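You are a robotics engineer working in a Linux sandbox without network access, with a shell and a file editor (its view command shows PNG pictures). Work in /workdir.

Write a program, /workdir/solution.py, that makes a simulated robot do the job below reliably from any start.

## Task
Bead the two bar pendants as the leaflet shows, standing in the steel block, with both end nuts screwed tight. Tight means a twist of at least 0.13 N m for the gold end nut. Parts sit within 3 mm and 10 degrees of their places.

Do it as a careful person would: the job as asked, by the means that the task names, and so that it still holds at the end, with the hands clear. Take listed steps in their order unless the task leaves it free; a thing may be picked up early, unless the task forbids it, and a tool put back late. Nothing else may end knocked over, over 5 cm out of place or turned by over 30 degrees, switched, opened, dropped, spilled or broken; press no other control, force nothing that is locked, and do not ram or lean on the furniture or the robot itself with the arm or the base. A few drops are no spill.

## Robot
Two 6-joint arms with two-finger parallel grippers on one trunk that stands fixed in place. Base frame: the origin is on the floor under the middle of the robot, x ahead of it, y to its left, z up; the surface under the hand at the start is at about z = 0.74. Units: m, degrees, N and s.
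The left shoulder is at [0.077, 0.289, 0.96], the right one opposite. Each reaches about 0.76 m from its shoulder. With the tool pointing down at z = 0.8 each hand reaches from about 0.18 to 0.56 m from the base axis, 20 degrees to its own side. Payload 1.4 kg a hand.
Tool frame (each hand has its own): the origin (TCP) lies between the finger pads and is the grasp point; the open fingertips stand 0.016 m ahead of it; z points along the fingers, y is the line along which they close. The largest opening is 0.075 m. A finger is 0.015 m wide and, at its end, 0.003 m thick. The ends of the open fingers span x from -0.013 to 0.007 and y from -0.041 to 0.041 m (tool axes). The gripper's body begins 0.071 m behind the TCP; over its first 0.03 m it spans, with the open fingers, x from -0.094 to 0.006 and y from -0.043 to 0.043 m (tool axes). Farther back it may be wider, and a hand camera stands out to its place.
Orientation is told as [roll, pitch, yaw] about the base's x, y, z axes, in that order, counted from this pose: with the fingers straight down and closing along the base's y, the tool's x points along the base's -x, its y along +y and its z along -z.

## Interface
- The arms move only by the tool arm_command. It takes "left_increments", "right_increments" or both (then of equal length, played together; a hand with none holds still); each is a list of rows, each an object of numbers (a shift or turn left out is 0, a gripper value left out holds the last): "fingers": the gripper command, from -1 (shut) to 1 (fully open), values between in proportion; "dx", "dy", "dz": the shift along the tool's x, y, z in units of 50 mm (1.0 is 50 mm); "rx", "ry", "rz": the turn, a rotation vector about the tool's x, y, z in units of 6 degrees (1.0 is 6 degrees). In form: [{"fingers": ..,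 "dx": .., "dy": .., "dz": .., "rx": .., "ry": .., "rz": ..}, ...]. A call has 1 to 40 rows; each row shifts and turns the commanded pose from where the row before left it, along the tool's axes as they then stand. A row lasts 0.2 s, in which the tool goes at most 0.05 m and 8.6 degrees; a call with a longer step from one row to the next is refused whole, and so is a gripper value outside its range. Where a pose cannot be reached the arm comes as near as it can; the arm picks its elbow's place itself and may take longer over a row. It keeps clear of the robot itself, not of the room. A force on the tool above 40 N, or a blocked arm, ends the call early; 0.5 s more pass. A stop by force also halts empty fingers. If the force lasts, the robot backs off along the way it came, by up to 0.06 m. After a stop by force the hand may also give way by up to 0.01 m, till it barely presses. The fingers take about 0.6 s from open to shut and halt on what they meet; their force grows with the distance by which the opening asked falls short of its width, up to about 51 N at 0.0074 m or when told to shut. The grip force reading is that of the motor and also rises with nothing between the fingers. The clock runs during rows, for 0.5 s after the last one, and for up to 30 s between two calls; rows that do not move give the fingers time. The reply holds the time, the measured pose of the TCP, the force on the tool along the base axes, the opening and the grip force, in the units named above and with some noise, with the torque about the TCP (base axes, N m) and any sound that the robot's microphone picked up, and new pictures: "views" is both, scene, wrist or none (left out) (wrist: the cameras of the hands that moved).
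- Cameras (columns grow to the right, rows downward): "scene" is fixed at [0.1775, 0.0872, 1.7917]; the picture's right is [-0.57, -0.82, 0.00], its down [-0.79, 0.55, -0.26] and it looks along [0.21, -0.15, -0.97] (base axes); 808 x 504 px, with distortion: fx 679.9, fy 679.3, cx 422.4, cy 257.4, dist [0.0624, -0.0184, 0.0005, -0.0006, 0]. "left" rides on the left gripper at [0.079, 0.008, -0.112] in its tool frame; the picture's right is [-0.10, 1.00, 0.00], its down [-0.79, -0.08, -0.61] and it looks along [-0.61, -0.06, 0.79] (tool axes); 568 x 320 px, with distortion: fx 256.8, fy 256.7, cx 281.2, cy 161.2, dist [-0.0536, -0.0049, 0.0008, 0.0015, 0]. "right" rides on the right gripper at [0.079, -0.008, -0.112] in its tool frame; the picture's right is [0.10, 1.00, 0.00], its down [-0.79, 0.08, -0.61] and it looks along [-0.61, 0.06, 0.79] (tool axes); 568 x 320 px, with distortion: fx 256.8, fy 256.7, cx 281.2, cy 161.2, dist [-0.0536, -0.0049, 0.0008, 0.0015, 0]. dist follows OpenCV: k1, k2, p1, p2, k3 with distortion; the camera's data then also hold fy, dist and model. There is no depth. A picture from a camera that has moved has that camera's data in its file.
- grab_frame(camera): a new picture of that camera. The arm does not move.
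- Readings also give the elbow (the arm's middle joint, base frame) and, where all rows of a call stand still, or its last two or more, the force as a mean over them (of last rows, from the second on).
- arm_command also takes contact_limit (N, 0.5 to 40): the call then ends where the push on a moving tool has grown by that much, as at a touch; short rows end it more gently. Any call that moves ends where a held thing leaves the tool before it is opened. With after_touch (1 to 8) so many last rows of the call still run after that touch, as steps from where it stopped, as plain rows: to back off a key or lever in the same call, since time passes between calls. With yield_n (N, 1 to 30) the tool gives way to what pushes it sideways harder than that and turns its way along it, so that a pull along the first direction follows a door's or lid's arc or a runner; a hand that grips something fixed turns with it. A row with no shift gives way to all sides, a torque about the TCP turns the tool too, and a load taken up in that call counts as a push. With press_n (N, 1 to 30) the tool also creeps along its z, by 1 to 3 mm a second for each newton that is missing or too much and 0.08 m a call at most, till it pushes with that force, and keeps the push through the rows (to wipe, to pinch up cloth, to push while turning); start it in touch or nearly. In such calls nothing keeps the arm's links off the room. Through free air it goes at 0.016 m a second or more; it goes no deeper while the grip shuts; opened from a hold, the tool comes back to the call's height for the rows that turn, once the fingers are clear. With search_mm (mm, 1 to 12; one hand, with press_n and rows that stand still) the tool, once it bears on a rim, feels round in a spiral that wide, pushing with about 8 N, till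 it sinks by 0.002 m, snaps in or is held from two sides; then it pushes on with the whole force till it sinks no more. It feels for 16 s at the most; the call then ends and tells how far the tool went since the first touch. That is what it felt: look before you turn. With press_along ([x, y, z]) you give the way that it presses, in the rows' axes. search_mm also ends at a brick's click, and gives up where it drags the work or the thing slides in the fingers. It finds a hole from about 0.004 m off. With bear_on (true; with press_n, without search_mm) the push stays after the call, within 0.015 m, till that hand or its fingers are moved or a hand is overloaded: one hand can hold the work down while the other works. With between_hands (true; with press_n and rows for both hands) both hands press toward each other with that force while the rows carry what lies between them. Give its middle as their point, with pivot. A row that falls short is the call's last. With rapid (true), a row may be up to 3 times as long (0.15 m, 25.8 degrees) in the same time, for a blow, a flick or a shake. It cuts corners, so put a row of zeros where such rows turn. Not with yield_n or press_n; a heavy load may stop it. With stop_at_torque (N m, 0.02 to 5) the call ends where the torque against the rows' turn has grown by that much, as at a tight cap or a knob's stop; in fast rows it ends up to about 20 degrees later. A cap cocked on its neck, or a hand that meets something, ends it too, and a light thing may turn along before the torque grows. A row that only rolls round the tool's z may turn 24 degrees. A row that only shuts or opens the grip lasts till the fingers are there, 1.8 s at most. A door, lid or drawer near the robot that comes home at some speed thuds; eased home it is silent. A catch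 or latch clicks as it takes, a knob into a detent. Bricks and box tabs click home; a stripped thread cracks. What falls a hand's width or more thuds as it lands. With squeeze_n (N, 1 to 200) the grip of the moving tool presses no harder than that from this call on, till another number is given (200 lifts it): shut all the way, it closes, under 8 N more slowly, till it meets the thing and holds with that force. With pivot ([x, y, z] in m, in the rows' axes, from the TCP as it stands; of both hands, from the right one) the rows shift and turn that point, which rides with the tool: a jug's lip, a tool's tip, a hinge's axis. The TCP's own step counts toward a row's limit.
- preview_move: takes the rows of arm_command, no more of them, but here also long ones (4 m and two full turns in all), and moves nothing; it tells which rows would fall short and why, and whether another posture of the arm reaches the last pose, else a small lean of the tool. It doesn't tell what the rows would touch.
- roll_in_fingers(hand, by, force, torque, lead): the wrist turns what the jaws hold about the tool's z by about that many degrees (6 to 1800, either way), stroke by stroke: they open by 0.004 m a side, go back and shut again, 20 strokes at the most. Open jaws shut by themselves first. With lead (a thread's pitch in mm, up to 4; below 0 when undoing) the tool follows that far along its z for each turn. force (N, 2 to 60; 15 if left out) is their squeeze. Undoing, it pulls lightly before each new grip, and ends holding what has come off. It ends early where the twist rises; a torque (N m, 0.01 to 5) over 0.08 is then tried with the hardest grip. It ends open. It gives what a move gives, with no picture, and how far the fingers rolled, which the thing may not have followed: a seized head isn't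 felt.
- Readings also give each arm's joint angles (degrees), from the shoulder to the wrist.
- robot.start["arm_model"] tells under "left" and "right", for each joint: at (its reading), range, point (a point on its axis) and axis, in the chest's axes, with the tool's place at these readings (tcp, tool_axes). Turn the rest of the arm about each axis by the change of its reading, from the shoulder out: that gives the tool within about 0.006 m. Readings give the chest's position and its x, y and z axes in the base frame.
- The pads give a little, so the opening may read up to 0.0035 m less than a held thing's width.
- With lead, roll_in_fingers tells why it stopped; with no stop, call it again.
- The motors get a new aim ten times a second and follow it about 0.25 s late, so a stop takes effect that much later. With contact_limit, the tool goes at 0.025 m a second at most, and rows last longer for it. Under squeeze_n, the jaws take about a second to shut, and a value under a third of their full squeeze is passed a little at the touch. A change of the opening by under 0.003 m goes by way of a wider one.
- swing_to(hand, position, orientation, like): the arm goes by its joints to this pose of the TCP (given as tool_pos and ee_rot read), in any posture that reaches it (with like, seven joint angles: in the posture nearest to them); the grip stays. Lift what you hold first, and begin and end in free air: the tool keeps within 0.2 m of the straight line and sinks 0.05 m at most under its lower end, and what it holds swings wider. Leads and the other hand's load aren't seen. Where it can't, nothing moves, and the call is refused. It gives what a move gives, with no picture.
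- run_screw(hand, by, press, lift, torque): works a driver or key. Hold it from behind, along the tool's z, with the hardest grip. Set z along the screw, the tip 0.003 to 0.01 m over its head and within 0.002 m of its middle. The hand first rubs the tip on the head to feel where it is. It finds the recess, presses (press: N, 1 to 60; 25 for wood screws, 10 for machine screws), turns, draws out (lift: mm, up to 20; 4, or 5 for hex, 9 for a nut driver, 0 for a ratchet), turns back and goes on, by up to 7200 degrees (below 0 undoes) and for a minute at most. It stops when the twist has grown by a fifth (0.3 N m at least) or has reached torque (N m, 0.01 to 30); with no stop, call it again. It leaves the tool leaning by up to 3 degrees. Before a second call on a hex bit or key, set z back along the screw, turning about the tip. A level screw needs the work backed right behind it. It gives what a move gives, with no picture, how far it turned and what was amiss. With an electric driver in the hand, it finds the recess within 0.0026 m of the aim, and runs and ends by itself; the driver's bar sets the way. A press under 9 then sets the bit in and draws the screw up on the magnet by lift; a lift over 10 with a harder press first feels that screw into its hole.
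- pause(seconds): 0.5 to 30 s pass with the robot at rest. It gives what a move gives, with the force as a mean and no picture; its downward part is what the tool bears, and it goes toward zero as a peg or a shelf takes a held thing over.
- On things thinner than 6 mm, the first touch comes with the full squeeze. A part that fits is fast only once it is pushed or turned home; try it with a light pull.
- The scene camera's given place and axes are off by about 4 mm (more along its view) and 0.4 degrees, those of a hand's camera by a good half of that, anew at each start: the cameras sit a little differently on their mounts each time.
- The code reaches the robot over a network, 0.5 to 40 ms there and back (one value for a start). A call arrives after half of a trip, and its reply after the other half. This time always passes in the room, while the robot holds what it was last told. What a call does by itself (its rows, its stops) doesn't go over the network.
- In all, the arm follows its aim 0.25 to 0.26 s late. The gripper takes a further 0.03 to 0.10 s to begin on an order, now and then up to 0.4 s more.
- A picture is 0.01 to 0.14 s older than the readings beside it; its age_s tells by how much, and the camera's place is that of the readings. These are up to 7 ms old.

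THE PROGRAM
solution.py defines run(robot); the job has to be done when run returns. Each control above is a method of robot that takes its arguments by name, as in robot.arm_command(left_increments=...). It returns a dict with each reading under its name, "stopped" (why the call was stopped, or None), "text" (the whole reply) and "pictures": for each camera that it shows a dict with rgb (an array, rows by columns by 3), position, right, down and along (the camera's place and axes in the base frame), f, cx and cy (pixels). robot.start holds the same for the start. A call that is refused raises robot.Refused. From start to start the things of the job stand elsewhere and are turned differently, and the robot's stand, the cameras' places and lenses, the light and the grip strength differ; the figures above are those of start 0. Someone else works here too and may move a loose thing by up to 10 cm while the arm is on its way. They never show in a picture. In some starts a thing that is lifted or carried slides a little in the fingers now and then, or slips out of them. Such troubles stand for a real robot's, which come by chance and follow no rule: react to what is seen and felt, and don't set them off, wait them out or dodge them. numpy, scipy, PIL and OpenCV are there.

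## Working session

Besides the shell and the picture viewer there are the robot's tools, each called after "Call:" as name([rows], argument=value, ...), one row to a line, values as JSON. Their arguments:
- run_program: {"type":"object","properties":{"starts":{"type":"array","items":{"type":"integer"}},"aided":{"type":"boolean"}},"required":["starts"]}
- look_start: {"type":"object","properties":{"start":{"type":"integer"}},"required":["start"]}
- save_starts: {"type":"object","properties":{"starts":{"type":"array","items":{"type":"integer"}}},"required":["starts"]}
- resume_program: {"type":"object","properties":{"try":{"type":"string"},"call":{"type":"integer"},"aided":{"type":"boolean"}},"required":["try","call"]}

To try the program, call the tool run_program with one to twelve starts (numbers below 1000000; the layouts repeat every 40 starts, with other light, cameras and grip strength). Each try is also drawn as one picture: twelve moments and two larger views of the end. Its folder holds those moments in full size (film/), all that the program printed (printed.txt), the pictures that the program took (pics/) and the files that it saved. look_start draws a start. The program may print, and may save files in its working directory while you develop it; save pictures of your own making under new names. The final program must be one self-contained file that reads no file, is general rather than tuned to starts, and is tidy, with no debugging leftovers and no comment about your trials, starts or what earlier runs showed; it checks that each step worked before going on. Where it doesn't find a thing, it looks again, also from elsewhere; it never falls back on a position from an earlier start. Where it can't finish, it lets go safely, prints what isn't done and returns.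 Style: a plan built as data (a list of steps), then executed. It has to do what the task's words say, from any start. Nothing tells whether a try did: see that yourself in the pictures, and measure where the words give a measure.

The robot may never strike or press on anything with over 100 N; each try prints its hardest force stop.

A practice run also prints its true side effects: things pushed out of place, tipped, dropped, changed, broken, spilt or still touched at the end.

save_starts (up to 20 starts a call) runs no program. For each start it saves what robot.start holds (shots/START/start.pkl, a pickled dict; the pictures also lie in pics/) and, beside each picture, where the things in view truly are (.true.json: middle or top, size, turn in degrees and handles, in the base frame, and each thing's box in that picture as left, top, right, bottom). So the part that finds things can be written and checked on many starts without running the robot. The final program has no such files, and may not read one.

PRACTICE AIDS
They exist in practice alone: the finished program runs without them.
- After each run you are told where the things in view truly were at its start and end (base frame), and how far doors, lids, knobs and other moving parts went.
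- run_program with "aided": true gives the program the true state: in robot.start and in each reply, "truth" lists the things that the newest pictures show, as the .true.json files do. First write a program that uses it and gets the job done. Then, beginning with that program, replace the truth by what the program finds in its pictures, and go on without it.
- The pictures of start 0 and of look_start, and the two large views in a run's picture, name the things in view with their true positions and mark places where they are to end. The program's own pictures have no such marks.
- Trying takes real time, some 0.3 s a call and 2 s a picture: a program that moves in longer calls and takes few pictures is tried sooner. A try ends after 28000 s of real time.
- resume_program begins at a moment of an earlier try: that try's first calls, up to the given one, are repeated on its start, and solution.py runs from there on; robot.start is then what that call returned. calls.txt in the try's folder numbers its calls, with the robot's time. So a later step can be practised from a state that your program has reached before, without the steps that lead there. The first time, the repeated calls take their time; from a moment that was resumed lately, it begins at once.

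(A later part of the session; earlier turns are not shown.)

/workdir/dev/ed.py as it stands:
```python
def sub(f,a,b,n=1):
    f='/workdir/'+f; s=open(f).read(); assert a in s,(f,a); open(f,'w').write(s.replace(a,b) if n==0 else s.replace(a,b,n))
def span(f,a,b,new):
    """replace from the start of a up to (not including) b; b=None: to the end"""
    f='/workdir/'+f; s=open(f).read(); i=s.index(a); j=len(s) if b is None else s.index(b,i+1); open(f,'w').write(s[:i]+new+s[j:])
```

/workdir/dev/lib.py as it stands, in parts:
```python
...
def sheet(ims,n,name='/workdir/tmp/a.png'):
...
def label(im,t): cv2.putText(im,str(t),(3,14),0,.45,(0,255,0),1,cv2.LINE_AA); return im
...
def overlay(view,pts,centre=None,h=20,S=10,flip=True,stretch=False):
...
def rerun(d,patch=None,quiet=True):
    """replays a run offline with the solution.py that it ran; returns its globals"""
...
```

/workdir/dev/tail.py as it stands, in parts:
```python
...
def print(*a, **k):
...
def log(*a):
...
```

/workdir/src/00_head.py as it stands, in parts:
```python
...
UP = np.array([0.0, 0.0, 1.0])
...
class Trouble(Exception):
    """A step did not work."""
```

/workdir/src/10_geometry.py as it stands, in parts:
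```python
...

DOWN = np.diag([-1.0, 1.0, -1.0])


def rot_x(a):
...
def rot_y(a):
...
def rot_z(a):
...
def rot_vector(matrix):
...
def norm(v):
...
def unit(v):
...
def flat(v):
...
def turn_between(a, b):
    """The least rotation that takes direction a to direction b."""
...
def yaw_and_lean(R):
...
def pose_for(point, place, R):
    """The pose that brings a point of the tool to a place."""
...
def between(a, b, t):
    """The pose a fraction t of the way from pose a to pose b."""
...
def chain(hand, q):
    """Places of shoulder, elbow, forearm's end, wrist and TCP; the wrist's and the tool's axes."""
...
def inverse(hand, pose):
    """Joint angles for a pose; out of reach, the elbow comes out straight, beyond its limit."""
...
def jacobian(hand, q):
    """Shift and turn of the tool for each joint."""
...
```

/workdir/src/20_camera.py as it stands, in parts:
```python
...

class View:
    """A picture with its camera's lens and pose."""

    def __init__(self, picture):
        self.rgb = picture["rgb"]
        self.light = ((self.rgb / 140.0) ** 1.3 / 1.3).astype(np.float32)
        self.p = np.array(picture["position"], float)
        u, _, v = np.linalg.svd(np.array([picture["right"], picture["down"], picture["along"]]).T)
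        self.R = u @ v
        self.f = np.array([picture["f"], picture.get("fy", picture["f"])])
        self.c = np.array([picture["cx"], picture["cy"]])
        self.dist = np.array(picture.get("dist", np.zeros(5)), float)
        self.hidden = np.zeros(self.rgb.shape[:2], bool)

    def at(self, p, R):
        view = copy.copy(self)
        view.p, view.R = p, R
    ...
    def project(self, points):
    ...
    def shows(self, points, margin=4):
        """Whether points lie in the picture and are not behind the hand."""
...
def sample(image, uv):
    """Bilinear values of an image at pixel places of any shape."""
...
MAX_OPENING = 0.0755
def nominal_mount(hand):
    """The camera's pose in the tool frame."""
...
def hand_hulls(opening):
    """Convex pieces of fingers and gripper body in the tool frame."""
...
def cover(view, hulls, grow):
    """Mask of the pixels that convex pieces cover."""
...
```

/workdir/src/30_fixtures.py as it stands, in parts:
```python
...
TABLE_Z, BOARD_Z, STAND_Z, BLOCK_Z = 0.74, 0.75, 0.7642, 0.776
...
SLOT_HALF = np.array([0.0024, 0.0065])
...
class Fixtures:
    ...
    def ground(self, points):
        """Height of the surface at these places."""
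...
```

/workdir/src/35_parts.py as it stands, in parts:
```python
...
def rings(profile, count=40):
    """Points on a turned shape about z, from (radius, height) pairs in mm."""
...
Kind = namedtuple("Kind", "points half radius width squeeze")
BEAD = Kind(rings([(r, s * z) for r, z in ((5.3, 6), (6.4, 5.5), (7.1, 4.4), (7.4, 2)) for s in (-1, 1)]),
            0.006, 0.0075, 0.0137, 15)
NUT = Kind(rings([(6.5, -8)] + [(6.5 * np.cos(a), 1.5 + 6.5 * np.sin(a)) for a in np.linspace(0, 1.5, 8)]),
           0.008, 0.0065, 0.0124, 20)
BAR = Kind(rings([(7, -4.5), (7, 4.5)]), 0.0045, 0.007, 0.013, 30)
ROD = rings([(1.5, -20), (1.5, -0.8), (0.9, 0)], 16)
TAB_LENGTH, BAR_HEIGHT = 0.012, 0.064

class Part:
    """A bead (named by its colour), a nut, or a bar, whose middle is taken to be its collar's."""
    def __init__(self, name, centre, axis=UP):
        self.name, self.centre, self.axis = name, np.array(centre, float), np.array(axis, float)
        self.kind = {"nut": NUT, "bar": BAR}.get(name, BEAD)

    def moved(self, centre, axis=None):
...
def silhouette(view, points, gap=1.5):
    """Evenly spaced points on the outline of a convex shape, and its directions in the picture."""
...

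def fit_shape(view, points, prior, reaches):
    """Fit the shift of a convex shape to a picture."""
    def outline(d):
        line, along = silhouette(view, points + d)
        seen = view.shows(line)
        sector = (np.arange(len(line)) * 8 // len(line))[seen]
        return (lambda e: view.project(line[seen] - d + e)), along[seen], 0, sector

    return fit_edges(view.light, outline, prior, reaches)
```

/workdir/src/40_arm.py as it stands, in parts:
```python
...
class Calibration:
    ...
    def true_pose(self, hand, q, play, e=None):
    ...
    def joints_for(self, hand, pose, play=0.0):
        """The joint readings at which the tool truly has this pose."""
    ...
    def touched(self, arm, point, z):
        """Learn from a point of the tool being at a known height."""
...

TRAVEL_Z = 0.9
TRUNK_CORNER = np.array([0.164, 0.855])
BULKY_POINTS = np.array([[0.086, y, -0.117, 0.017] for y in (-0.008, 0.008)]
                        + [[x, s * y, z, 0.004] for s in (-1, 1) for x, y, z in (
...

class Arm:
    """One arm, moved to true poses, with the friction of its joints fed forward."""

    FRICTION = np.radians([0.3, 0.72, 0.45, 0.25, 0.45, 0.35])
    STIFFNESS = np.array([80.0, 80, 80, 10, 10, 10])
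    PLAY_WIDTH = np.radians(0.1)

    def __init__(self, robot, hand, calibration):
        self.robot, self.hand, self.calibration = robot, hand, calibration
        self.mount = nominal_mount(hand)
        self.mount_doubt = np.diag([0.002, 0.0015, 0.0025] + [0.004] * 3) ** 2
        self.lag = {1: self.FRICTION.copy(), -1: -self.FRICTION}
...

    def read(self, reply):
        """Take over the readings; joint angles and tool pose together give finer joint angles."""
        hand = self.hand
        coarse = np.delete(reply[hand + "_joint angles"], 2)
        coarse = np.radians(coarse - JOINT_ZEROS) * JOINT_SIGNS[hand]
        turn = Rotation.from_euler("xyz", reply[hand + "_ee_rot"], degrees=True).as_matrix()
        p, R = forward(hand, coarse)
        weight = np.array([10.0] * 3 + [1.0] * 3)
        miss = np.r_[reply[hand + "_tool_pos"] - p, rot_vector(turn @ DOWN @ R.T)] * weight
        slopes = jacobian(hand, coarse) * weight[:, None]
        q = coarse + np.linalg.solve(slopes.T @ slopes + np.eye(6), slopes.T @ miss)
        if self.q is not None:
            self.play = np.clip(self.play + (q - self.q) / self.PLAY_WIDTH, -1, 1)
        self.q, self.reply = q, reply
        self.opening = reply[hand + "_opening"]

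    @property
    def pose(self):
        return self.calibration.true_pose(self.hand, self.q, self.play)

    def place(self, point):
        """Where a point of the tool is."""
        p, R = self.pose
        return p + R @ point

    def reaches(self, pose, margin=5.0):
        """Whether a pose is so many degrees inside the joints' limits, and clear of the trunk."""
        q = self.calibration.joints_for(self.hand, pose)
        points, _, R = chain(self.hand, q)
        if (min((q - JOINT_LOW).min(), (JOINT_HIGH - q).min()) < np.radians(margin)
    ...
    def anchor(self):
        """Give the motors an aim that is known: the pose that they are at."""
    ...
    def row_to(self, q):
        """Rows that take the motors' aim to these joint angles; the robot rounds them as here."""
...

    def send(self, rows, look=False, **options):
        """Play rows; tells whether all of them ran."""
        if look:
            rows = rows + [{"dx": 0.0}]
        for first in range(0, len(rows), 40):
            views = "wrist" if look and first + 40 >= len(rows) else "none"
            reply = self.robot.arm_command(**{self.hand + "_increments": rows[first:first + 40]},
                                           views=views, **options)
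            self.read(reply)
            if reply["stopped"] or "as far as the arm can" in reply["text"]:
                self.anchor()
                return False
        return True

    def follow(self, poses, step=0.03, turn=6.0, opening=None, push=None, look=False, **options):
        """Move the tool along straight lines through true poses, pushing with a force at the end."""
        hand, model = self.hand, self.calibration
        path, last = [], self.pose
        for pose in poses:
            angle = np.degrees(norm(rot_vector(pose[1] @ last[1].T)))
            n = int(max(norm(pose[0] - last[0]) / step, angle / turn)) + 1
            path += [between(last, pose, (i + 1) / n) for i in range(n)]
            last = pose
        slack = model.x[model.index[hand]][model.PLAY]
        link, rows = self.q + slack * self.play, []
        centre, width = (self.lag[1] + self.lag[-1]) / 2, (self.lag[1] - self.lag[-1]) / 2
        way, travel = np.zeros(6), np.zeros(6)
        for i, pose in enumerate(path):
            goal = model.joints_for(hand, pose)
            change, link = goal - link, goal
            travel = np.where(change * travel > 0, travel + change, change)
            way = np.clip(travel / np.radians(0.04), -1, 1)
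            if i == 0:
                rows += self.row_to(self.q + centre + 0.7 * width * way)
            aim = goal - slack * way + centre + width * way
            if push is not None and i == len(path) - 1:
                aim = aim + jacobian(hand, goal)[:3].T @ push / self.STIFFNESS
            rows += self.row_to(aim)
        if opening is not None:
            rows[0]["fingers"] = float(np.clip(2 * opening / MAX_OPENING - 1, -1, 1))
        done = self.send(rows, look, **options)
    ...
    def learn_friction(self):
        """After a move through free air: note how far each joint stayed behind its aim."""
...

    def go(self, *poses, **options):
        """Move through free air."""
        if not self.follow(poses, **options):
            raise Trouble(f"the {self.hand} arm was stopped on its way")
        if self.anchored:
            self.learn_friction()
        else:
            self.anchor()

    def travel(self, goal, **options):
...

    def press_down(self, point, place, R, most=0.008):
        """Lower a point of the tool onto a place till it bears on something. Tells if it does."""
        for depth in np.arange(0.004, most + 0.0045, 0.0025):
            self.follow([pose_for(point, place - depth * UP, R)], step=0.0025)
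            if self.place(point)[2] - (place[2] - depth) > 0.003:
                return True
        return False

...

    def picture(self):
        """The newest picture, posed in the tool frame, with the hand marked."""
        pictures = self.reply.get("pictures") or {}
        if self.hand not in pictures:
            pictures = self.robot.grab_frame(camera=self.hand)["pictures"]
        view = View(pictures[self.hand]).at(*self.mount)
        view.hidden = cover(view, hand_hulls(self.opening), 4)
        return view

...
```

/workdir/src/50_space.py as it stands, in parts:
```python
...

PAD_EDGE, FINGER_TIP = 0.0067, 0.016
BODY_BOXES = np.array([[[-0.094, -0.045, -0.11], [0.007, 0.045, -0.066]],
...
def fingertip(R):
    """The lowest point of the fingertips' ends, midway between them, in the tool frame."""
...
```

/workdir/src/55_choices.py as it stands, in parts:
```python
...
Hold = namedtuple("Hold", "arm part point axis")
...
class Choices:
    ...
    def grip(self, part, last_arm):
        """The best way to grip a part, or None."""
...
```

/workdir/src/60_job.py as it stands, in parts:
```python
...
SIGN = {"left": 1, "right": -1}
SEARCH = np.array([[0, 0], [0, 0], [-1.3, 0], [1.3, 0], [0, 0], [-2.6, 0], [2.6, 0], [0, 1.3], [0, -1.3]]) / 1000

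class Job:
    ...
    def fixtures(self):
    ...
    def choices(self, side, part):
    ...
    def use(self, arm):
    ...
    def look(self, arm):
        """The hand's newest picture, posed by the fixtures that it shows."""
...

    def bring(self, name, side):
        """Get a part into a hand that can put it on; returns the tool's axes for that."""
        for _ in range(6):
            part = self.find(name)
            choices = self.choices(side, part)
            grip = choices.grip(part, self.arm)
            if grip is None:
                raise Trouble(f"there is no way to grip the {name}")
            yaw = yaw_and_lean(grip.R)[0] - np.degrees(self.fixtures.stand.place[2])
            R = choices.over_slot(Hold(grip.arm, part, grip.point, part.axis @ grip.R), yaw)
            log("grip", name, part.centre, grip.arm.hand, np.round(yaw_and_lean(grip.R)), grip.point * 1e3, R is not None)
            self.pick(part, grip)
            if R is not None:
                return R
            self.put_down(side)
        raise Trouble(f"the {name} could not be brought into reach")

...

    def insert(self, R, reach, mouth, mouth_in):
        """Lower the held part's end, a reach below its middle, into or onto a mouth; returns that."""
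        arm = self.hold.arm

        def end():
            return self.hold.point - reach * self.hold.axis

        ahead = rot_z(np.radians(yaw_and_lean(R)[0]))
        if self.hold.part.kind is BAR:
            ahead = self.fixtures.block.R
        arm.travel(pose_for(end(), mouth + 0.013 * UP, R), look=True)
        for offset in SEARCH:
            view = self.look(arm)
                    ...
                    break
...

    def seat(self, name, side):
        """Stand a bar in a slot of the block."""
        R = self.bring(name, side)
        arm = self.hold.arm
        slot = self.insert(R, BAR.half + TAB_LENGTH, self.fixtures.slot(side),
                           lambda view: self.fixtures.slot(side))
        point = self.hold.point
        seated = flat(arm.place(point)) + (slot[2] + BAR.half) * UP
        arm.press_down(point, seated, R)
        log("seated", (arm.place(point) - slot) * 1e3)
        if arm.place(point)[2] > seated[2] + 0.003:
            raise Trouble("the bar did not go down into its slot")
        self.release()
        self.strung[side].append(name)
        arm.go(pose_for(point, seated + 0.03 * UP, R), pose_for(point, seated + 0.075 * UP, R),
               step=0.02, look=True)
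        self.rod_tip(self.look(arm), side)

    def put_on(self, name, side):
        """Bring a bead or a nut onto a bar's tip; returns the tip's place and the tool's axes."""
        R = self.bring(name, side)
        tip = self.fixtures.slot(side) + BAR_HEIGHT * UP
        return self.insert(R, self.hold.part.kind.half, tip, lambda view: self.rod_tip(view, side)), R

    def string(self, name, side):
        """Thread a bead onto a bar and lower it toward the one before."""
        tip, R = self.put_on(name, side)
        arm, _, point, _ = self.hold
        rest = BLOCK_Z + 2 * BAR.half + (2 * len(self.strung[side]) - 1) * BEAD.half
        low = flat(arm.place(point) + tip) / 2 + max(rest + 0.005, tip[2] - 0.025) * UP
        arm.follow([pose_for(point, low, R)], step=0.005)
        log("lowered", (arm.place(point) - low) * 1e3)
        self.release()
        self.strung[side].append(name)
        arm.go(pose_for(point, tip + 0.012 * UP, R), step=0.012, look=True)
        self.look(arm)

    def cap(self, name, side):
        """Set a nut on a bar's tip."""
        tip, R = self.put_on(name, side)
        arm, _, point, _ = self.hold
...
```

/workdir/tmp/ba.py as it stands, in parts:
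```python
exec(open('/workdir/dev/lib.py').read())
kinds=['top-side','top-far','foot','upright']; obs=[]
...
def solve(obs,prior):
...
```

View /workdir/tmp/a.png

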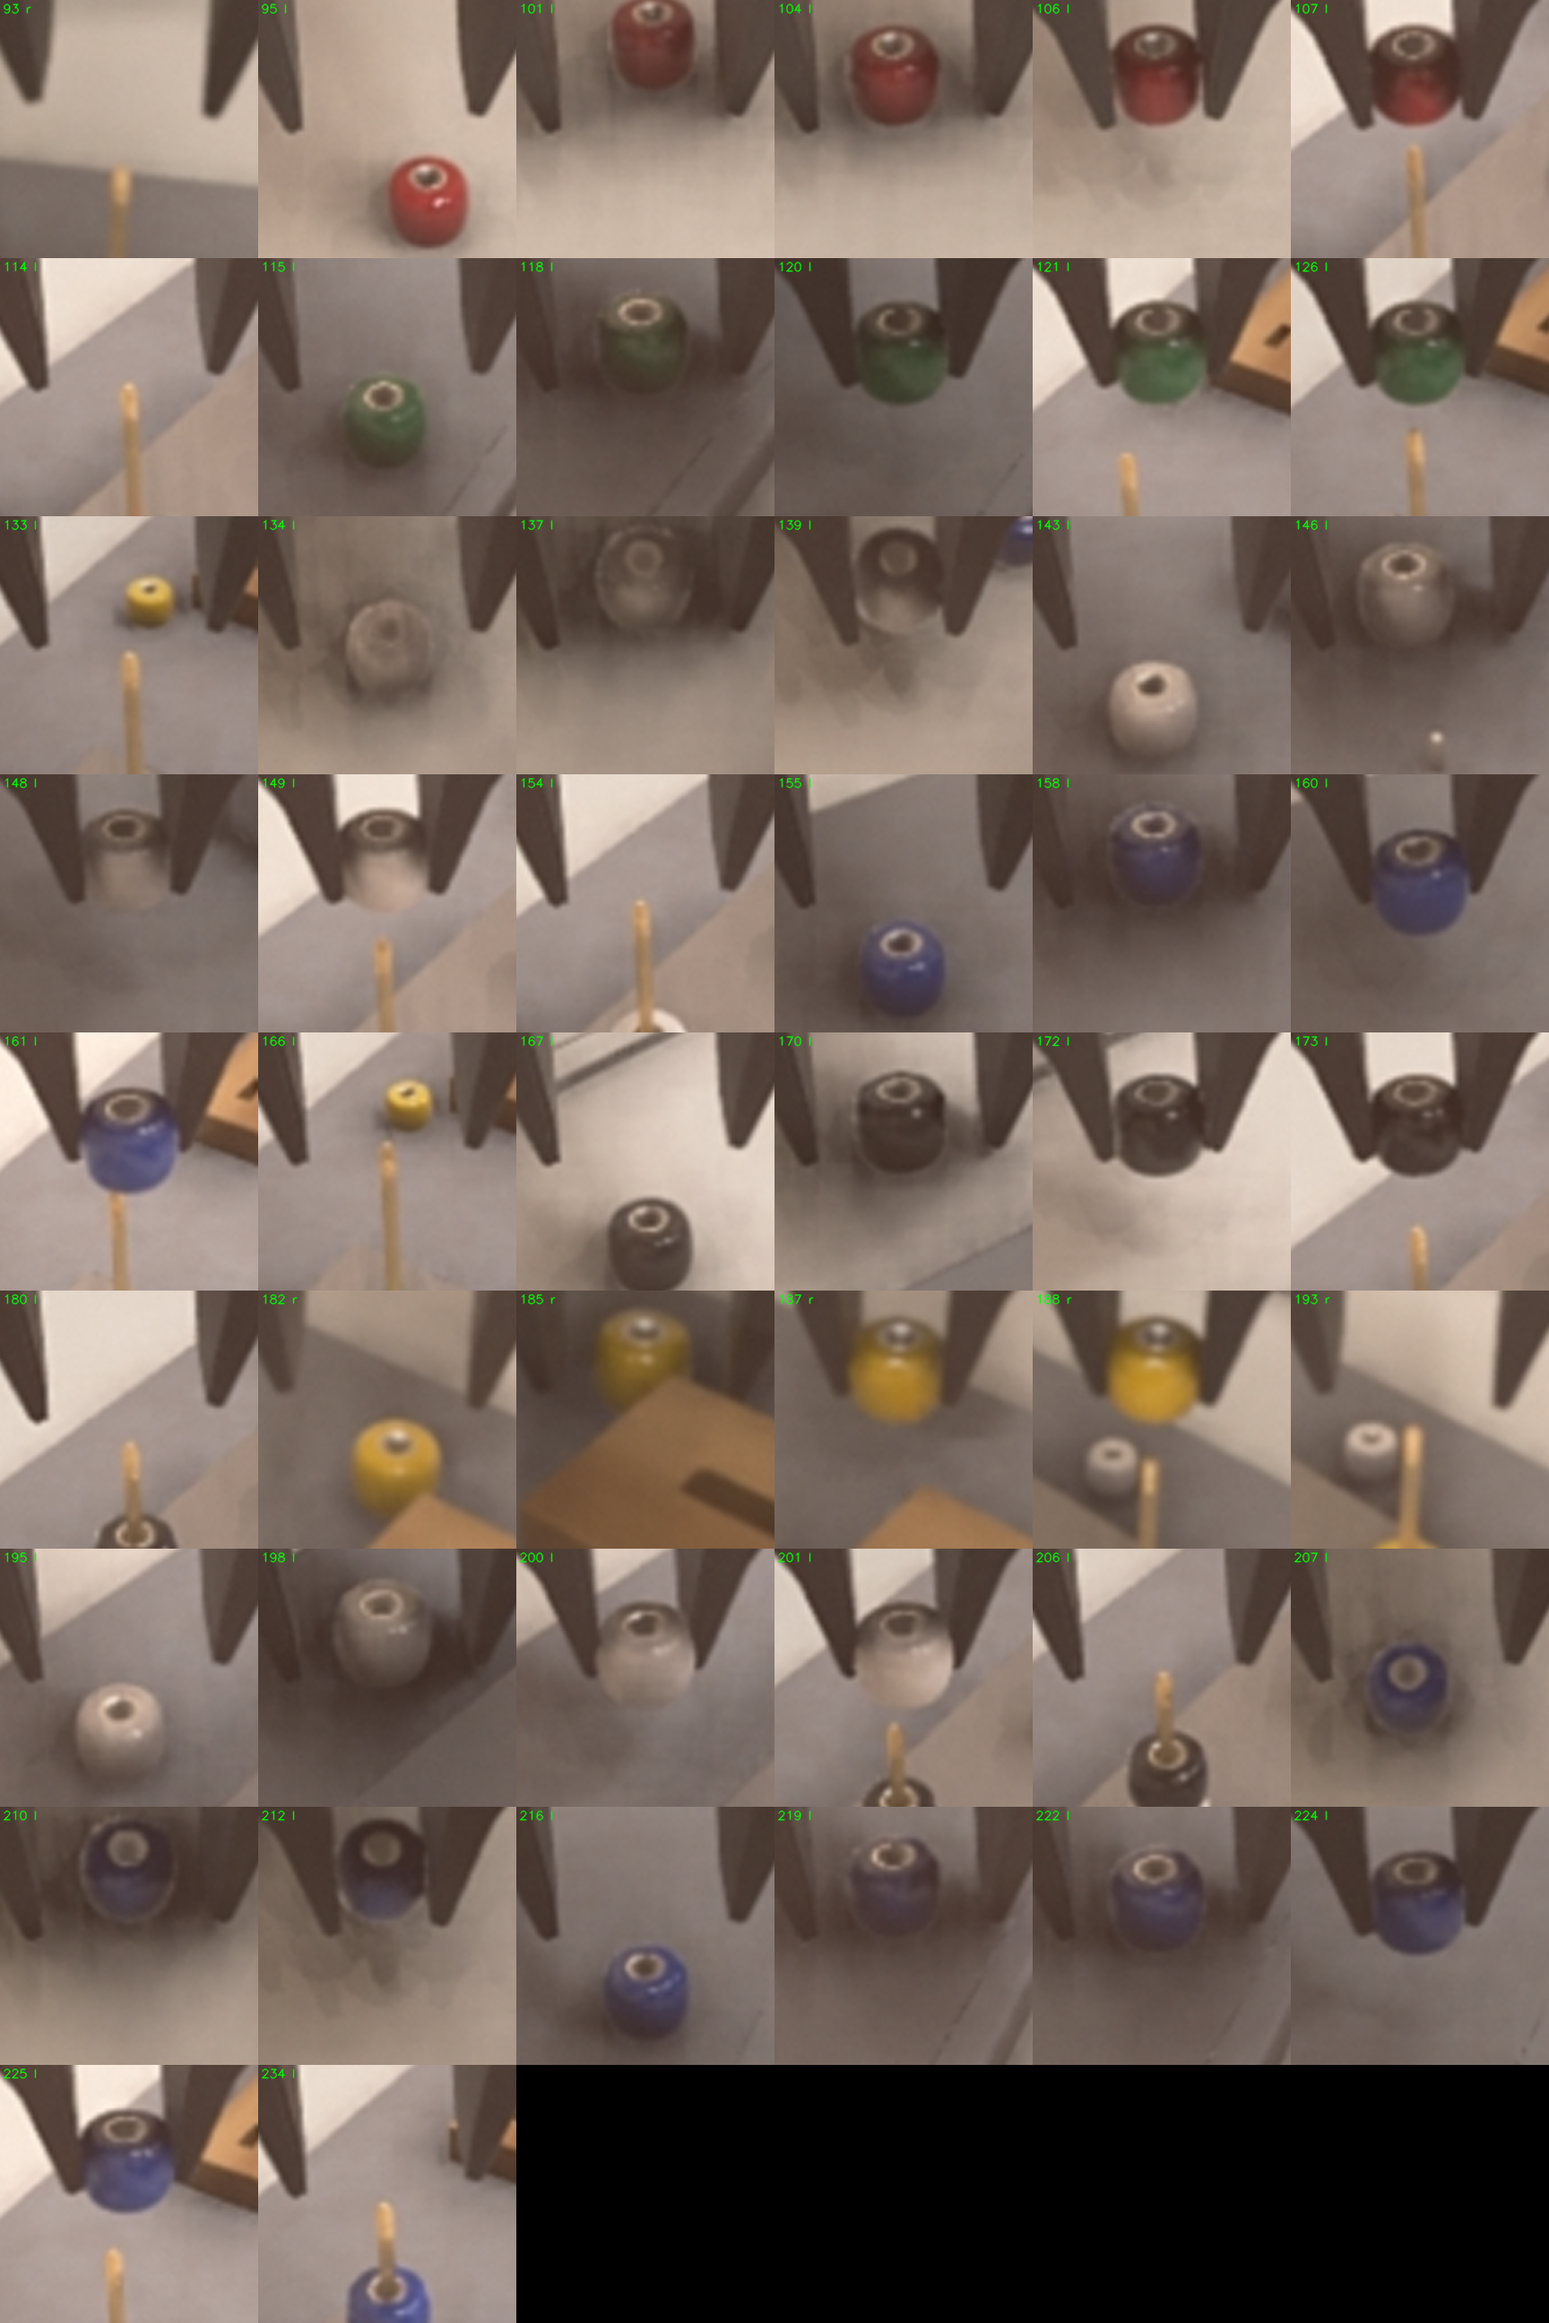

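```bash
cd /workdir; cp -r src tmp/src_old; cat > tmp/t.py <<'EOF'
exec(open('/workdir/dev/ed.py').read())
f='src/40_arm.py'
span(f,'    FRICTION = np.radians([0.3, 0.72','    def read(self, reply)','''    FRICTION = np.radians([0.22, 0.75, 0.55, 0.43, 0.4, 0.33])
    STIFFNESS = np.array([80.0, 80, 80, 10, 10, 10])
    PLAY_WIDTH = np.radians(0.1)
    STRETCHED = np.radians(-36)
    SHOULDER, WRIST = np.array([0, 1, 0, 0, 0, 0]), np.array([0, 0, 0, 1, 1, 0])

    def __init__(self, robot, hand, calibration):
        self.robot, self.hand, self.calibration = robot, hand, calibration
        self.mount = nominal_mount(hand)
        self.mount_doubt = np.diag([0.002, 0.0015, 0.0025] + [0.004] * 3) ** 2
        self.q, self.play = None, np.zeros(6)
        self.read(robot.start)
        self.aim, self.anchored = None, False

''')
sub(f,'''    def place(self, point):''','''    @property
    def lag(self):
        """How far each joint is behind its aim."""
        return inverse(self.hand, self.aim) - self.q

    def place(self, point):''')
span(f,'    def send(self, rows','    def go(self','''    def send(self, rows, look=False, **options):
        """Play rows; tells whether all of them ran."""
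        if look:
            rows = rows + STILL
        for first in range(0, len(rows), 40):
            views = "wrist" if look and first + 40 >= len(rows) else "none"
            reply = self.robot.arm_command(**{self.hand + "_increments": rows[first:first + 40]},
                                           views=views, **options)
            self.read(reply)
            if reply["stopped"] or "as far as the arm can" in reply["text"]:
                self.anchor()
                return False
        return True

    def move(self, rows, look=False):
        """Play rows, and wait for a stretched arm, which is slow to come to rest."""
        if inverse(self.hand, self.aim)[2] > self.STRETCHED:
            return self.send(rows, look)
        done = self.send(rows + 2 * STILL)
        for _ in range(8):
            before = self.q
            self.send(STILL)
            if abs(self.q - before).max() < np.radians(0.1):
                break
        return done and self.send([], look)

    def give(self, q, force):
        """How far the joints must be aimed past these angles for the tool to push with a force."""
        return jacobian(self.hand, q)[:3].T @ force / self.STIFFNESS

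    def follow(self, poses, step=0.03, turn=6.0, opening=None, push=0 * UP, look=False):
        """Move the tool along straight lines through true poses, pushing with a force."""
        hand, model = self.hand, self.calibration
        path, last = [], self.pose
        for pose in poses:
            angle = np.degrees(norm(rot_vector(pose[1] @ last[1].T)))
            n = int(max(norm(pose[0] - last[0]) / step, angle / turn)) + 1
            path += [between(last, pose, (i + 1) / n) for i in range(n)]
            last = pose
        slack = model.x[model.index[hand]][model.PLAY]
        link, rows, travel = self.q + slack * self.play, [], np.zeros(6)
        for pose in path:
            goal = model.joints_for(hand, pose)
            change, link = goal - link, goal
            travel = np.where(change * travel > 0, travel + change, change)
            give = self.give(goal, push)
            way = np.clip((travel + give) / np.radians(0.04), -1, 1)
            if not rows:
                rows += self.row_to(self.q + give + 0.7 * self.FRICTION * way)
            rows += self.row_to(goal + give + (self.FRICTION - slack) * way)
        if opening is not None:
            rows[0]["fingers"] = finger_command(opening)
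        return self.move(rows, look)

''')
sub(f,'''        if self.anchored:
            self.learn_friction()
        else:
            self.anchor()
''','''        if not self.anchored:
            self.anchor()
''')
span(f,'    def press_down(self','    def picture(self','''    def change_for(self, point, place):
        """Turns of the shoulder and the wrist alone that take a point of the tool to a place."""
        used, change = np.flatnonzero(self.SHOULDER + self.WRIST), np.zeros(6)
        for _ in range(3):
            p, R = self.calibration.true_pose(self.hand, self.q + change, self.play)
            slopes = jacobian(self.hand, self.q + change)
            slopes = slopes[:3] + np.cross(slopes[3:].T, R @ point).T
            change[used] += np.linalg.solve(slopes[:, used], place - p - R @ point)
        return change

    def turn_joints(self, change, steps=2, look=False):
        """Turn some joints; the others stay, held by their friction alone."""
        way = np.sign(change)
        lag = self.lag * way
        lag = way * np.where(lag > 0.4 * self.FRICTION, np.minimum(lag, 2.5 * self.FRICTION), 0.8 * self.FRICTION)
        rows = [self.row_to(self.q + lag + change * (i + 1) / steps) for i in range(steps)]
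        return self.move(sum(rows, []), look)

    def relax(self, look=False):
        """Stop pushing."""
        self.turn_joints(np.zeros(6), 1, look)

    def line_up(self, point, place, within=0.0005):
        """Turn the wrist till the shoulder alone would take a point of the tool to a place."""
        for _ in range(5):
            change = self.change_for(point, place) * self.WRIST
            miss = abs(change) * norm(jacobian(self.hand, self.q)[:3].T)
            log("    line up", miss[3:5] * np.sign(change[3:5]) * 1e3, np.degrees(self.lag))
            if norm(miss) < within:
                break
            self.turn_joints(change * (miss > 0.4 * within))

    def lower(self, point, z, look=False):
        """Take a point of the tool toward a height by the shoulder alone; tells the height reached."""
        place = self.place(point)
        lever = np.cross(jacobian(self.hand, self.q)[3:, 1], place - chain(self.hand, self.q)[0][0])
        self.turn_joints(self.SHOULDER * (z - place[2]) / lever[2], int(abs(z - place[2]) / 0.004) + 1, look)
        return self.place(point)[2]

    def come_down(self, point, place, beyond, within=0.0005):
        """From just above, take a point of the tool through a place; tells how far below it got."""
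        self.line_up(point, place, 0.002)
        self.lower(point, place[2] + 0.004)
        self.line_up(point, place, within)
        z = self.lower(point, place[2] - beyond)
        log("    down", (self.place(point) - place) * 1e3, np.degrees(self.lag))
        return place[2] - z

    def fingers(self, opening, look=False, **options):
        self.send([{"fingers": finger_command(opening)}] + STILL, look, **options)

''')
sub(f,'''class Arm:
''','''def finger_command(opening):
    return float(np.clip(2 * opening / MAX_OPENING - 1, -1, 1))


class Arm:
''')
sub(f,'TRAVEL_Z = 0.9\n','TRAVEL_Z = 0.9\nSTILL = [{"dx": 0.0}]\n')
sub(f,"return done and self.send([], look)","return self.send([], look) and done")
sub('src/50_space.py','PAD_EDGE, FINGER_TIP = 0.0067, 0.016','PAD_EDGE, FINGER_TIP = 0.0067, 0.0175')

f='src/20_camera.py'
sub(f,'''        self.hidden = np.zeros(self.rgb.shape[:2], bool)
''','''        self.hidden = np.zeros(self.rgb.shape[:2], bool)
        self.logs = np.log(self.rgb.astype(np.float32) + 15)
        self.lines = line_field(self.logs)
''')
sub(f,'''class View:
''','''def line_field(logs):
    """The direction of edges, at twice its angle, of about unit length along their crests."""
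    image = cv2.GaussianBlur(2 * logs - logs.mean(2, keepdims=True), (0, 0), 0.7)
    gx, gy = (cv2.Sobel(image, cv2.CV_32F, *order) / 8 for order in ((1, 0), (0, 1)))
    xx, yy, xy = (gx * gx).mean(2), (gy * gy).mean(2), (gx * gy).mean(2)
    crest = cv2.dilate(xx + yy, np.ones((3, 3)))
    return np.dstack([yy - xx, -2 * xy]) / (crest + 0.01 ** 2)[..., None]


class View:
''')
sub('src/35_parts.py','def fit_shape(','''def circle(centre, axis, radius, count=16):
    return centre + rings([(1000 * radius, 0)], count) @ turn_between(UP, axis).T


def likeness(view, part, shifts):
    """How well a picture shows a part's outline and bore, at each of many shifts from its place."""
    line, along = silhouette(view, part.points)
    places = line + shifts[:, None]
    seen = view.shows(places)
    doubled = np.c_[along[:, 0] ** 2 - along[:, 1] ** 2, 2 * along[:, 0] * along[:, 1]]
    support = (sample(view.lines, view.project(places)) * doubled).sum(2)
    score = (support * seen).sum(1) / (0.7 * seen.sum(1) + 0.3 * len(line))
    facing = part.axis @ unit(view.p - part.centre)
    if part.kind is BEAD and abs(facing) > 0.3:
        end = part.centre + np.sign(facing) * BEAD.half * part.axis
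        bore, liner, face = (sample(view.logs, view.project(circle(end, part.axis, r) + shifts[:, None])).mean(2)
                             for r in (0.0011, 0.0029, 0.0045))
        score += (0.25 * np.tanh((liner - bore) / 0.15).mean(1)
                  + 0.15 * np.tanh((liner - face) / 0.15).mean(1)) * view.shows(end + shifts)
    return score


def search(view, part, ways, spans):
    """The shift of a part, within spans along two ways, that best fits a picture; and its likeness."""
    best = np.zeros(3)
    for spans, step in ((spans, 0.0005), ((0.0005, 0.0005), 0.000125)):
        grid = np.array(list(product(*(np.arange(-span, span + 1e-6, step) for span in spans))))
        shifts = best + grid @ ways
        score = likeness(view, part, shifts)
        best = shifts[score.argmax()]
    return best, score.max()


def fit_shape(''')
EOF
python3 tmp/t.py; cat > tmp/ds.py <<'EOF'
exec(open('/workdir/dev/lib.py').read())
out=[]
for d in sorted(glob.glob('/workdir/runs/016_*')):
    def patch(G):
        J=G['Job']; s0=J.sighted; m0=J.measure_hold
        def sighted(self,view,part,doubt):
            out.append(dict(run=d[-2:],n=G['TAPE'].n,mode='hover' if doubt>.003 else 'touch',rgb=view.rgb,p=view.p,R=view.R,f=view.f,c=view.c,dist=view.dist,hidden=view.hidden,name=part.name,centre=part.centre.copy(),axis=part.axis.copy()))
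            return s0(self,view,part,doubt)
        def mh(self,view):
            arm,part,point,axis=self.hold
            out.append(dict(run=d[-2:],n=G['TAPE'].n,mode='hold',rgb=view.rgb,p=arm.mount[0],R=arm.mount[1],f=view.f,c=view.c,dist=view.dist,opening=arm.opening,name=part.name,centre=point.copy(),axis=axis.copy()))
            return m0(self,view)
        J.sighted=sighted; J.measure_hold=mh
    rerun(d,patch)
pickle.dump(out,open('/workdir/tmp/ds.pkl','wb')); print(len(out))
EOF
time python3 tmp/ds.py
```

```text
  end: Trouble('the bar did not go on')
  end: Trouble('the red was not where it had been seen')
  end: Trouble('the right arm was stopped on its way')
  end: Trouble('the bar was not where it had been seen')
  end: Trouble('the bar did not go on')
109
real	1m9.735s
user	1m8.808s
sys	0m1.088s
```

```bash
cd /workdir; cat > tmp/t.py <<'EOF'
exec(open('/workdir/dev/lib.py').read())
import time
def mk(o):
    v=View(dict(rgb=o['rgb'],position=o['p'],right=o['R'][:,0],down=o['R'][:,1],along=o['R'][:,2],f=o['f'][0],fy=o['f'][1],cx=o['c'][0],cy=o['c'][1],dist=o['dist']))
    v.hidden=o['hidden'] if 'hidden' in o else cover(v,hand_hulls(o['opening']),1); return v
D=pickle.load(open('/workdir/tmp/ds.pkl','rb')); ims=[]
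for o in D:
    v=mk(o); part=Part(o['name'],o['centre'],o['axis']); t=time.time()
    if o['mode']=='hold':
        part.centre[1]=0; ways=np.array([np.cross(part.axis,[0,1,0]),[0,1,0]]); spans=(.008,.001)
    else: ways=np.eye(3)[:2]; spans=(.012,.012)
    d,s=search(v,part,ways,spans)
    if o['name']=='bar' and o['run']!='44': continue
    line,_=silhouette(v,part.points+d,3)
    im=overlay(v,line,h=19,S=4,stretch=True); label(im,f"{o['run']} {o['n']} {s:.2f}"); cv2.putText(im,f"{o['mode'][:3]} {norm(d)*1e3:.1f}",(3,146),0,.45,(0,255,255)); ims.append(im)
print(time.time()-t,len(ims)); sheet(ims,10)
EOF
python3 tmp/t.py
```

```text
0.006003141403198242 58
```

View /workdir/tmp/a.png

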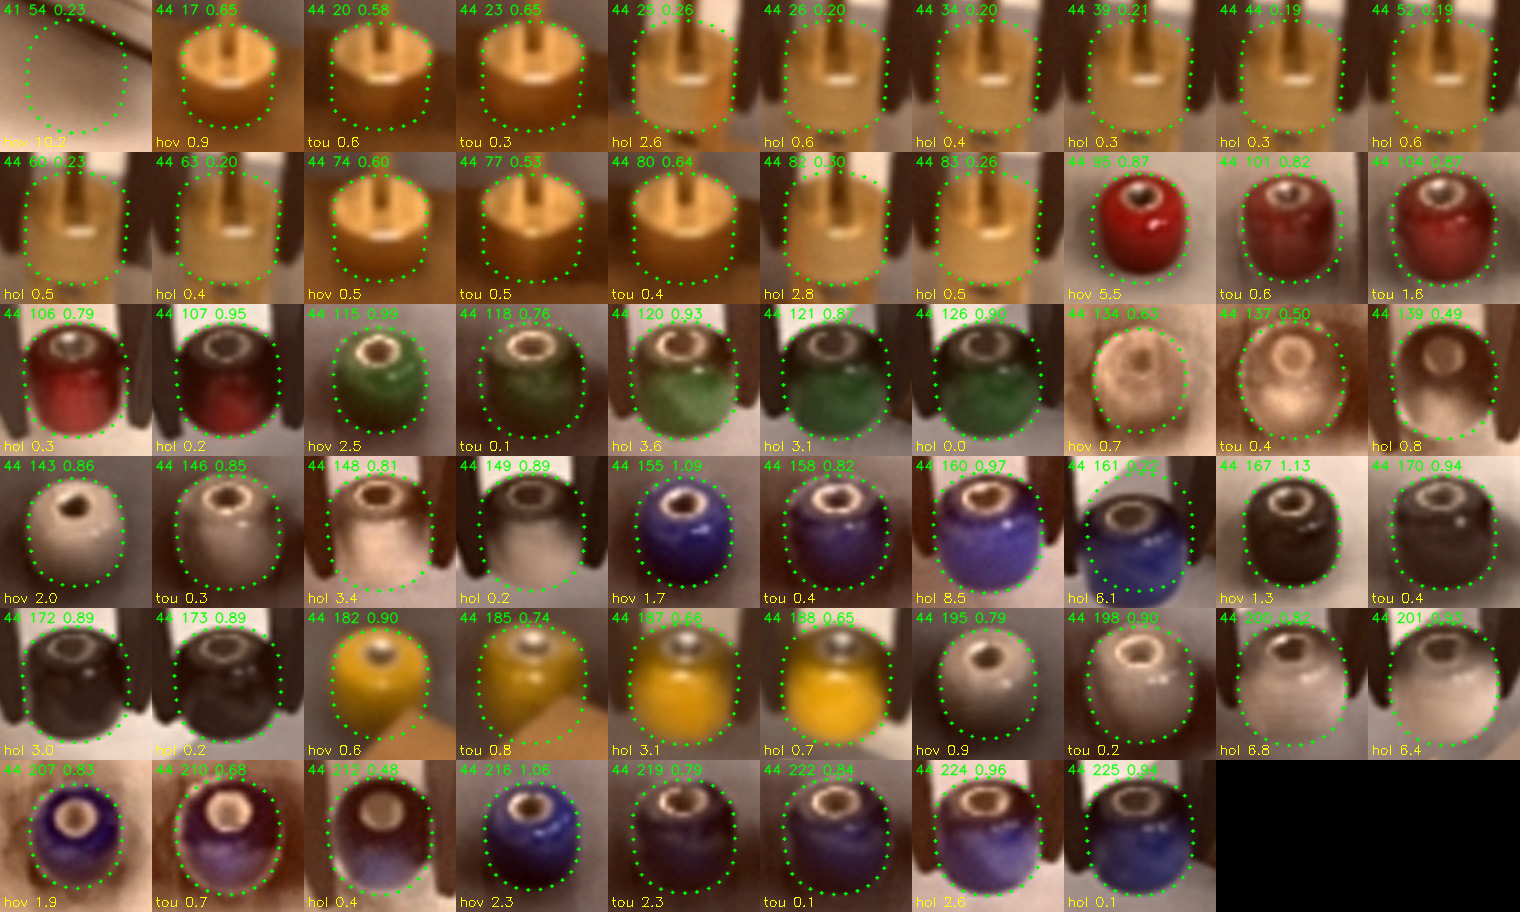

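```bash
cd /workdir; cat > tmp/t.py <<'EOF'
exec(open('/workdir/dev/ed.py').read())
f='src/35_parts.py'
span(f,'def fit_shape(',None,'')
sub(f,'''ROD = rings([(1.5, -20), (1.5, -0.8), (0.9, 0)], 16)
''','''TIP = Kind(rings([(1.5, -6), (1.5, -0.8), (0.9, 0)], 16), 0.003, 0.0015, 0.003, 0)
''')
sub(f,'{"nut": NUT, "bar": BAR}','{"nut": NUT, "bar": BAR, "tip": TIP}')
sub(f,'''    best = np.zeros(3)
    for spans, step in ((spans, 0.0005), ((0.0005, 0.0005), 0.000125)):
        grid = np.array(list(product(*(np.arange(-span, span + 1e-6, step) for span in spans))))
        shifts = best + grid @ ways
        score = likeness(view, part, shifts)
        best = shifts[score.argmax()]
    return best, score.max()
''','''    best = np.zeros(2)
    for reach, step in ((spans, 0.0005), ((0.0005, 0.0005), 0.000125)):
        grid = best + np.array(list(product(*(np.arange(-r, r + 1e-6, step) for r in reach))))
        score = likeness(view, part, grid @ ways) - 0.04 * norm(grid / spans) ** 2
        best = grid[score.argmax()]
    return best @ ways, score.max()
''')
sub('src/10_geometry.py','DOWN = np.diag([-1.0, 1.0, -1.0])\n','DOWN = np.diag([-1.0, 1.0, -1.0])\nLEVEL = np.eye(3)[:2]\n')
f='src/60_job.py'
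span(f,'    def sighted(self','    def bring(self','''    def sighted(self, view, part, span):
        """The part's middle, from its outline in a picture and the height at which it rests."""
        shift, score = search(view, part, LEVEL, (span, span))
        log("sighted", part.name, shift * 1e3, round(score, 2), (part.centre + shift) * 1e3)
        if score < 0.35:
            raise Trouble(f"the {part.name} was not where it had been seen")
        return part.centre + shift

    def measure_hold(self, view):
        """Find the held part in the picture; its height in the fingers is known from the grip."""
        arm, part, point, axis = self.hold
        view = view.at(*arm.mount)
        view.hidden = cover(view, hand_hulls(arm.opening), 1)
        ways = np.array([np.cross(axis, [0, 1, 0]), [0, 1, 0]])
        shift, score = search(view, part.moved(point, axis), ways, (0.009, 0.0015))
        log("hold", (point + shift) * 1e3, shift * 1e3, round(score, 2))
        self.hold = self.hold._replace(point=point + shift)

    def rod_tip(self, view, side):
        """Where the tip of a seated bar is."""
        tip = self.fixtures.slot(side) + BAR_HEIGHT * UP
        shift, score = search(view, Part("tip", tip), LEVEL, (0.005, 0.005))
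        log("rod", shift * 1e3, round(score, 2))
        return tip + shift

    # ---- taking and putting down

    def pick(self, part, grip):
        """Set the fingertips down on either side of a part, and shut them on it."""
        arm, R, point, opening = grip
        self.use(arm)
        floor = float(self.fixtures.ground(part.centre))
        height = R[2] @ (point - fingertip(R))

        def level():
            return flat(part.centre) + (floor + height) * UP

        arm.travel(pose_for(point, level() + 0.025 * UP, R), opening=opening, look=True)
        part.centre = self.sighted(self.look(arm), part, 0.012)
        for _ in range(4):
            arm.go(pose_for(point, level() + 0.016 * UP, R), step=0.006)
            depth = arm.come_down(point, level(), 0.005, 0.001)
            if depth > 0.0025:
                depth = level()[2] - arm.lower(point, level()[2] - 0.011)
            log("touch", round(depth * 1e3, 1))
            if depth > 0.008:
                raise Trouble("the fingertips did not meet the surface")
            if depth < -0.004:
                raise Trouble("the fingertips came down on something")
            arm.relax(look=True)
            self.calibration.touched(arm, fingertip(R), floor)
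            part.centre = self.sighted(self.look(arm), part, 0.005)
            off = (level() - arm.place(point)) @ rot_z(np.radians(yaw_and_lean(R)[0]))
            log("off", off * 1e3)
            if abs(off[0]) < 0.0025 and abs(off[1]) < 0.0035:
                break
        arm.fingers(0, squeeze_n=part.kind.squeeze)
        log("shut", round(arm.opening * 1e3, 1))
        if not 0.0095 < arm.opening < 0.0165:
            raise Trouble(f"the fingers did not get hold of the {part.name}")
        p, R = arm.pose
        middle = ((part.centre - p) @ R) * [1, 0, 1]
        middle += R[2] * (part.centre[2] - floor - R[2] @ (middle - fingertip(R)))
        self.hold = Hold(arm, part, middle, unit((part.axis @ R) * [1, 0, 1]))
        self.parts.remove(part)
        arm.go((p + 0.004 * UP, R), (p + 0.02 * UP, R), step=0.008, look=True)
        self.measure_hold(self.look(arm))

    def release(self, opening=0.025):
        arm, self.hold = self.hold.arm, None
        arm.relax()
        arm.fingers(opening)

    def put_down(self, side):
        """Put the held part on a free place of the board."""
        arm, part, point, axis = self.hold
        placing = self.choices(side, part).put_down(self.hold)
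        if placing is None:
            raise Trouble("there is no room to put a part down")
        _, place, R = placing
        arm.travel(pose_for(point, place + 0.01 * UP, R))
        arm.lower(point, place[2] - 0.004)
        self.parts.append(part.moved(flat(arm.place(point)) + (BOARD_Z + part.kind.half) * UP, UP))
        self.release()

''')
span(f,'    def insert(self',None,'''    def seat(self, name, side):
        """Stand a bar in a slot: a corner of its tab goes in first and slides into the slot's corner."""
        upright = self.bring(name, side)
        arm, way = self.hold.arm, np.array([-1, SIGN[side], 0])
        for twist in np.radians([0, 4, -4, 0, 7, -7]):
            block = self.fixtures.block.R
            R = rot_z(twist) @ upright
            tilt = block @ rot_y(way[0] * TAB_TILT) @ rot_x(-way[1] * TAB_TILT) @ block.T

            def corner():
                return (self.hold.point - (BAR.half + TAB_LENGTH) * self.hold.axis
                        + upright.T @ block @ (way * TAB_HALF))

            over = pose_for(corner(), self.fixtures.slot(side) + 0.014 * UP, tilt @ R)
            if twist or norm(flat(arm.place(corner()) - self.fixtures.slot(side))) < 0.02:
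                arm.go(over, step=0.008, look=True)
            else:
                arm.travel(over, look=True)
            self.measure_hold(self.look(arm))
            slot = self.fixtures.slot(side)
            arm.come_down(corner(), slot, 0.003)
            nook, push = slot + block @ (way * [*SLOT_HALF, 0]), block @ (0.5 * way) - UP
            arm.turn_joints(arm.change_for(corner(), nook - 0.005 * UP + 0.003 * block @ way), 4)
            log("  slid", (arm.place(corner()) - nook) @ block * 1e3)
            arm.follow([pose_for(corner(), nook - 0.006 * UP, R)], turn=2.5, push=push)
            log("  upright", (arm.place(corner()) - nook) @ block * 1e3)
            if arm.place(corner())[2] < BLOCK_Z - 0.004:
                break
            arm.go((arm.pose[0] + 0.014 * UP, arm.pose[1]), step=0.005)
        else:
            raise Trouble("the bar did not go into its slot")
        point, seated = self.hold.point, slot + BAR.half * UP
        arm.follow([pose_for(point, seated, R)], step=0.003, push=-1.5 * UP)
        log("seated", (arm.place(point) - seated) * 1e3)
        if arm.place(point)[2] > seated[2] + 0.0025:
            raise Trouble("the bar did not go down into its slot")
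        self.release()
        self.strung[side].append(name)
        arm.go(pose_for(point, seated + 0.03 * UP, R), pose_for(point, seated + 0.075 * UP, R),
               step=0.02, look=True)
        self.rod_tip(self.look(arm), side)

    def put_on(self, name, side):
        """Bring a bead or a nut onto a bar's tip; returns the tip's place and the tool's axes."""
        R = self.bring(name, side)
        arm, tip = self.hold.arm, self.fixtures.slot(side) + BAR_HEIGHT * UP
        ahead = rot_z(np.radians(yaw_and_lean(R)[0]))

        def end():
            return self.hold.point - self.hold.part.kind.half * self.hold.axis

        arm.travel(pose_for(end(), tip + 0.013 * UP, R), look=True)
        for offset in SEARCH:
            view = self.look(arm)
            self.measure_hold(view)
            tip = self.rod_tip(view, side)
            log("  over", (arm.place(end()) - tip) @ ahead * 1e3)
            if arm.come_down(end(), tip + ahead[:, :2] @ offset, 0.0055) > 0.003:
                return tip, R
            arm.lower(end(), tip[2] + 0.014, look=True)
        raise Trouble(f"the {name} did not go on")

    def string(self, name, side):
        """Thread a bead onto a bar and lower it toward the one before."""
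        tip, R = self.put_on(name, side)
        arm, _, point, _ = self.hold
        rest = BLOCK_Z + 2 * BAR.half + (2 * len(self.strung[side]) - 1) * BEAD.half
        low = flat(tip) + max(rest + 0.004, tip[2] - 0.025) * UP
        arm.follow([pose_for(point, low, R)], step=0.005)
        log("lowered", (arm.place(point) - low) * 1e3)
        self.release()
        self.strung[side].append(name)
        arm.go(pose_for(point, tip + 0.012 * UP, R), step=0.012, look=True)
        self.look(arm)

    def cap(self, name, side):
        """Set a nut on a bar's tip."""
        tip, R = self.put_on(name, side)
        arm, _, point, _ = self.hold
        arm.follow([pose_for(point, tip + 0.003 * UP, R)], push=-UP)
        log("capped", (arm.place(point) - tip) * 1e3)
        self.release()
        self.strung[side].append(name)
        arm.go(pose_for(point, tip + 0.022 * UP, R), step=0.012, look=True)
        self.look(arm)
''')
sub('src/35_parts.py','TAB_LENGTH, BAR_HEIGHT = 0.012, 0.064','TAB_HALF, TAB_LENGTH, BAR_HEIGHT = np.array([0.002, 0.006, 0]), 0.012, 0.064')
sub(f,'SEARCH = ','TAB_TILT = np.radians(10)\nSEARCH = ')
EOF
python3 tmp/t.py; cat exp/aid.py > tmp/e.py; python3 dev/build.py tmp/e.py; python3 -c "
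import pickle
L=pickle.load(open('dev/layouts.pkl','rb'))
for i,l in enumerate(L):
    b=[t for t in l if 'board' in t['name']][0]['centre']; print(i,b[:2],'T' if any(t['tilt']>5 for t in l) else '',end='; ')
"
```

```text
0 [0.475, 0.0] ; 1 [0.475, -0.05] ; 2 [0.375, 0.0] ; 3 [0.475, 0.05] ; 4 [0.375, -0.05] ; 5 [0.425, -0.1] ; 6 [0.475, -0.1] ; 7 [0.375, -0.1] T; 8 [0.475, -0.05] ; 9 [0.375, -0.1] ; 10 [0.475, -0.1] ; 11 [0.425, -0.1] T; 12 [0.425, 0.05] ; 13 [0.475, -0.15] ; 14 [0.375, 0.0] T; 15 [0.475, -0.05] T; 16 [0.325, -0.1] T; 17 [0.425, -0.05] ; 18 [0.475, -0.05] ; 19 [0.475, -0.1] ; 20 [0.375, 0.05] T; 21 [0.425, 0.0] ; 22 [0.325, -0.1] ; 23 [0.425, -0.15] T; 24 [0.375, 0.0] ; 25 [0.425, 0.0] T; 26 [0.425, 0.0] ; 27 [0.375, -0.1] T; 28 [0.475, 0.0] T; 29 [0.425, -0.15] ; 30 [0.375, -0.05] ; 31 [0.425, 0.05] T; 32 [0.475, -0.1] ; 33 [0.375, 0.0] ; 34 [0.375, 0.0] ; 35 [0.375, 0.05] ; 36 [0.425, 0.0] ; 37 [0.375, -0.1] T; 38 [0.375, -0.05] ; 39 [0.375, 0.05] ; 
```

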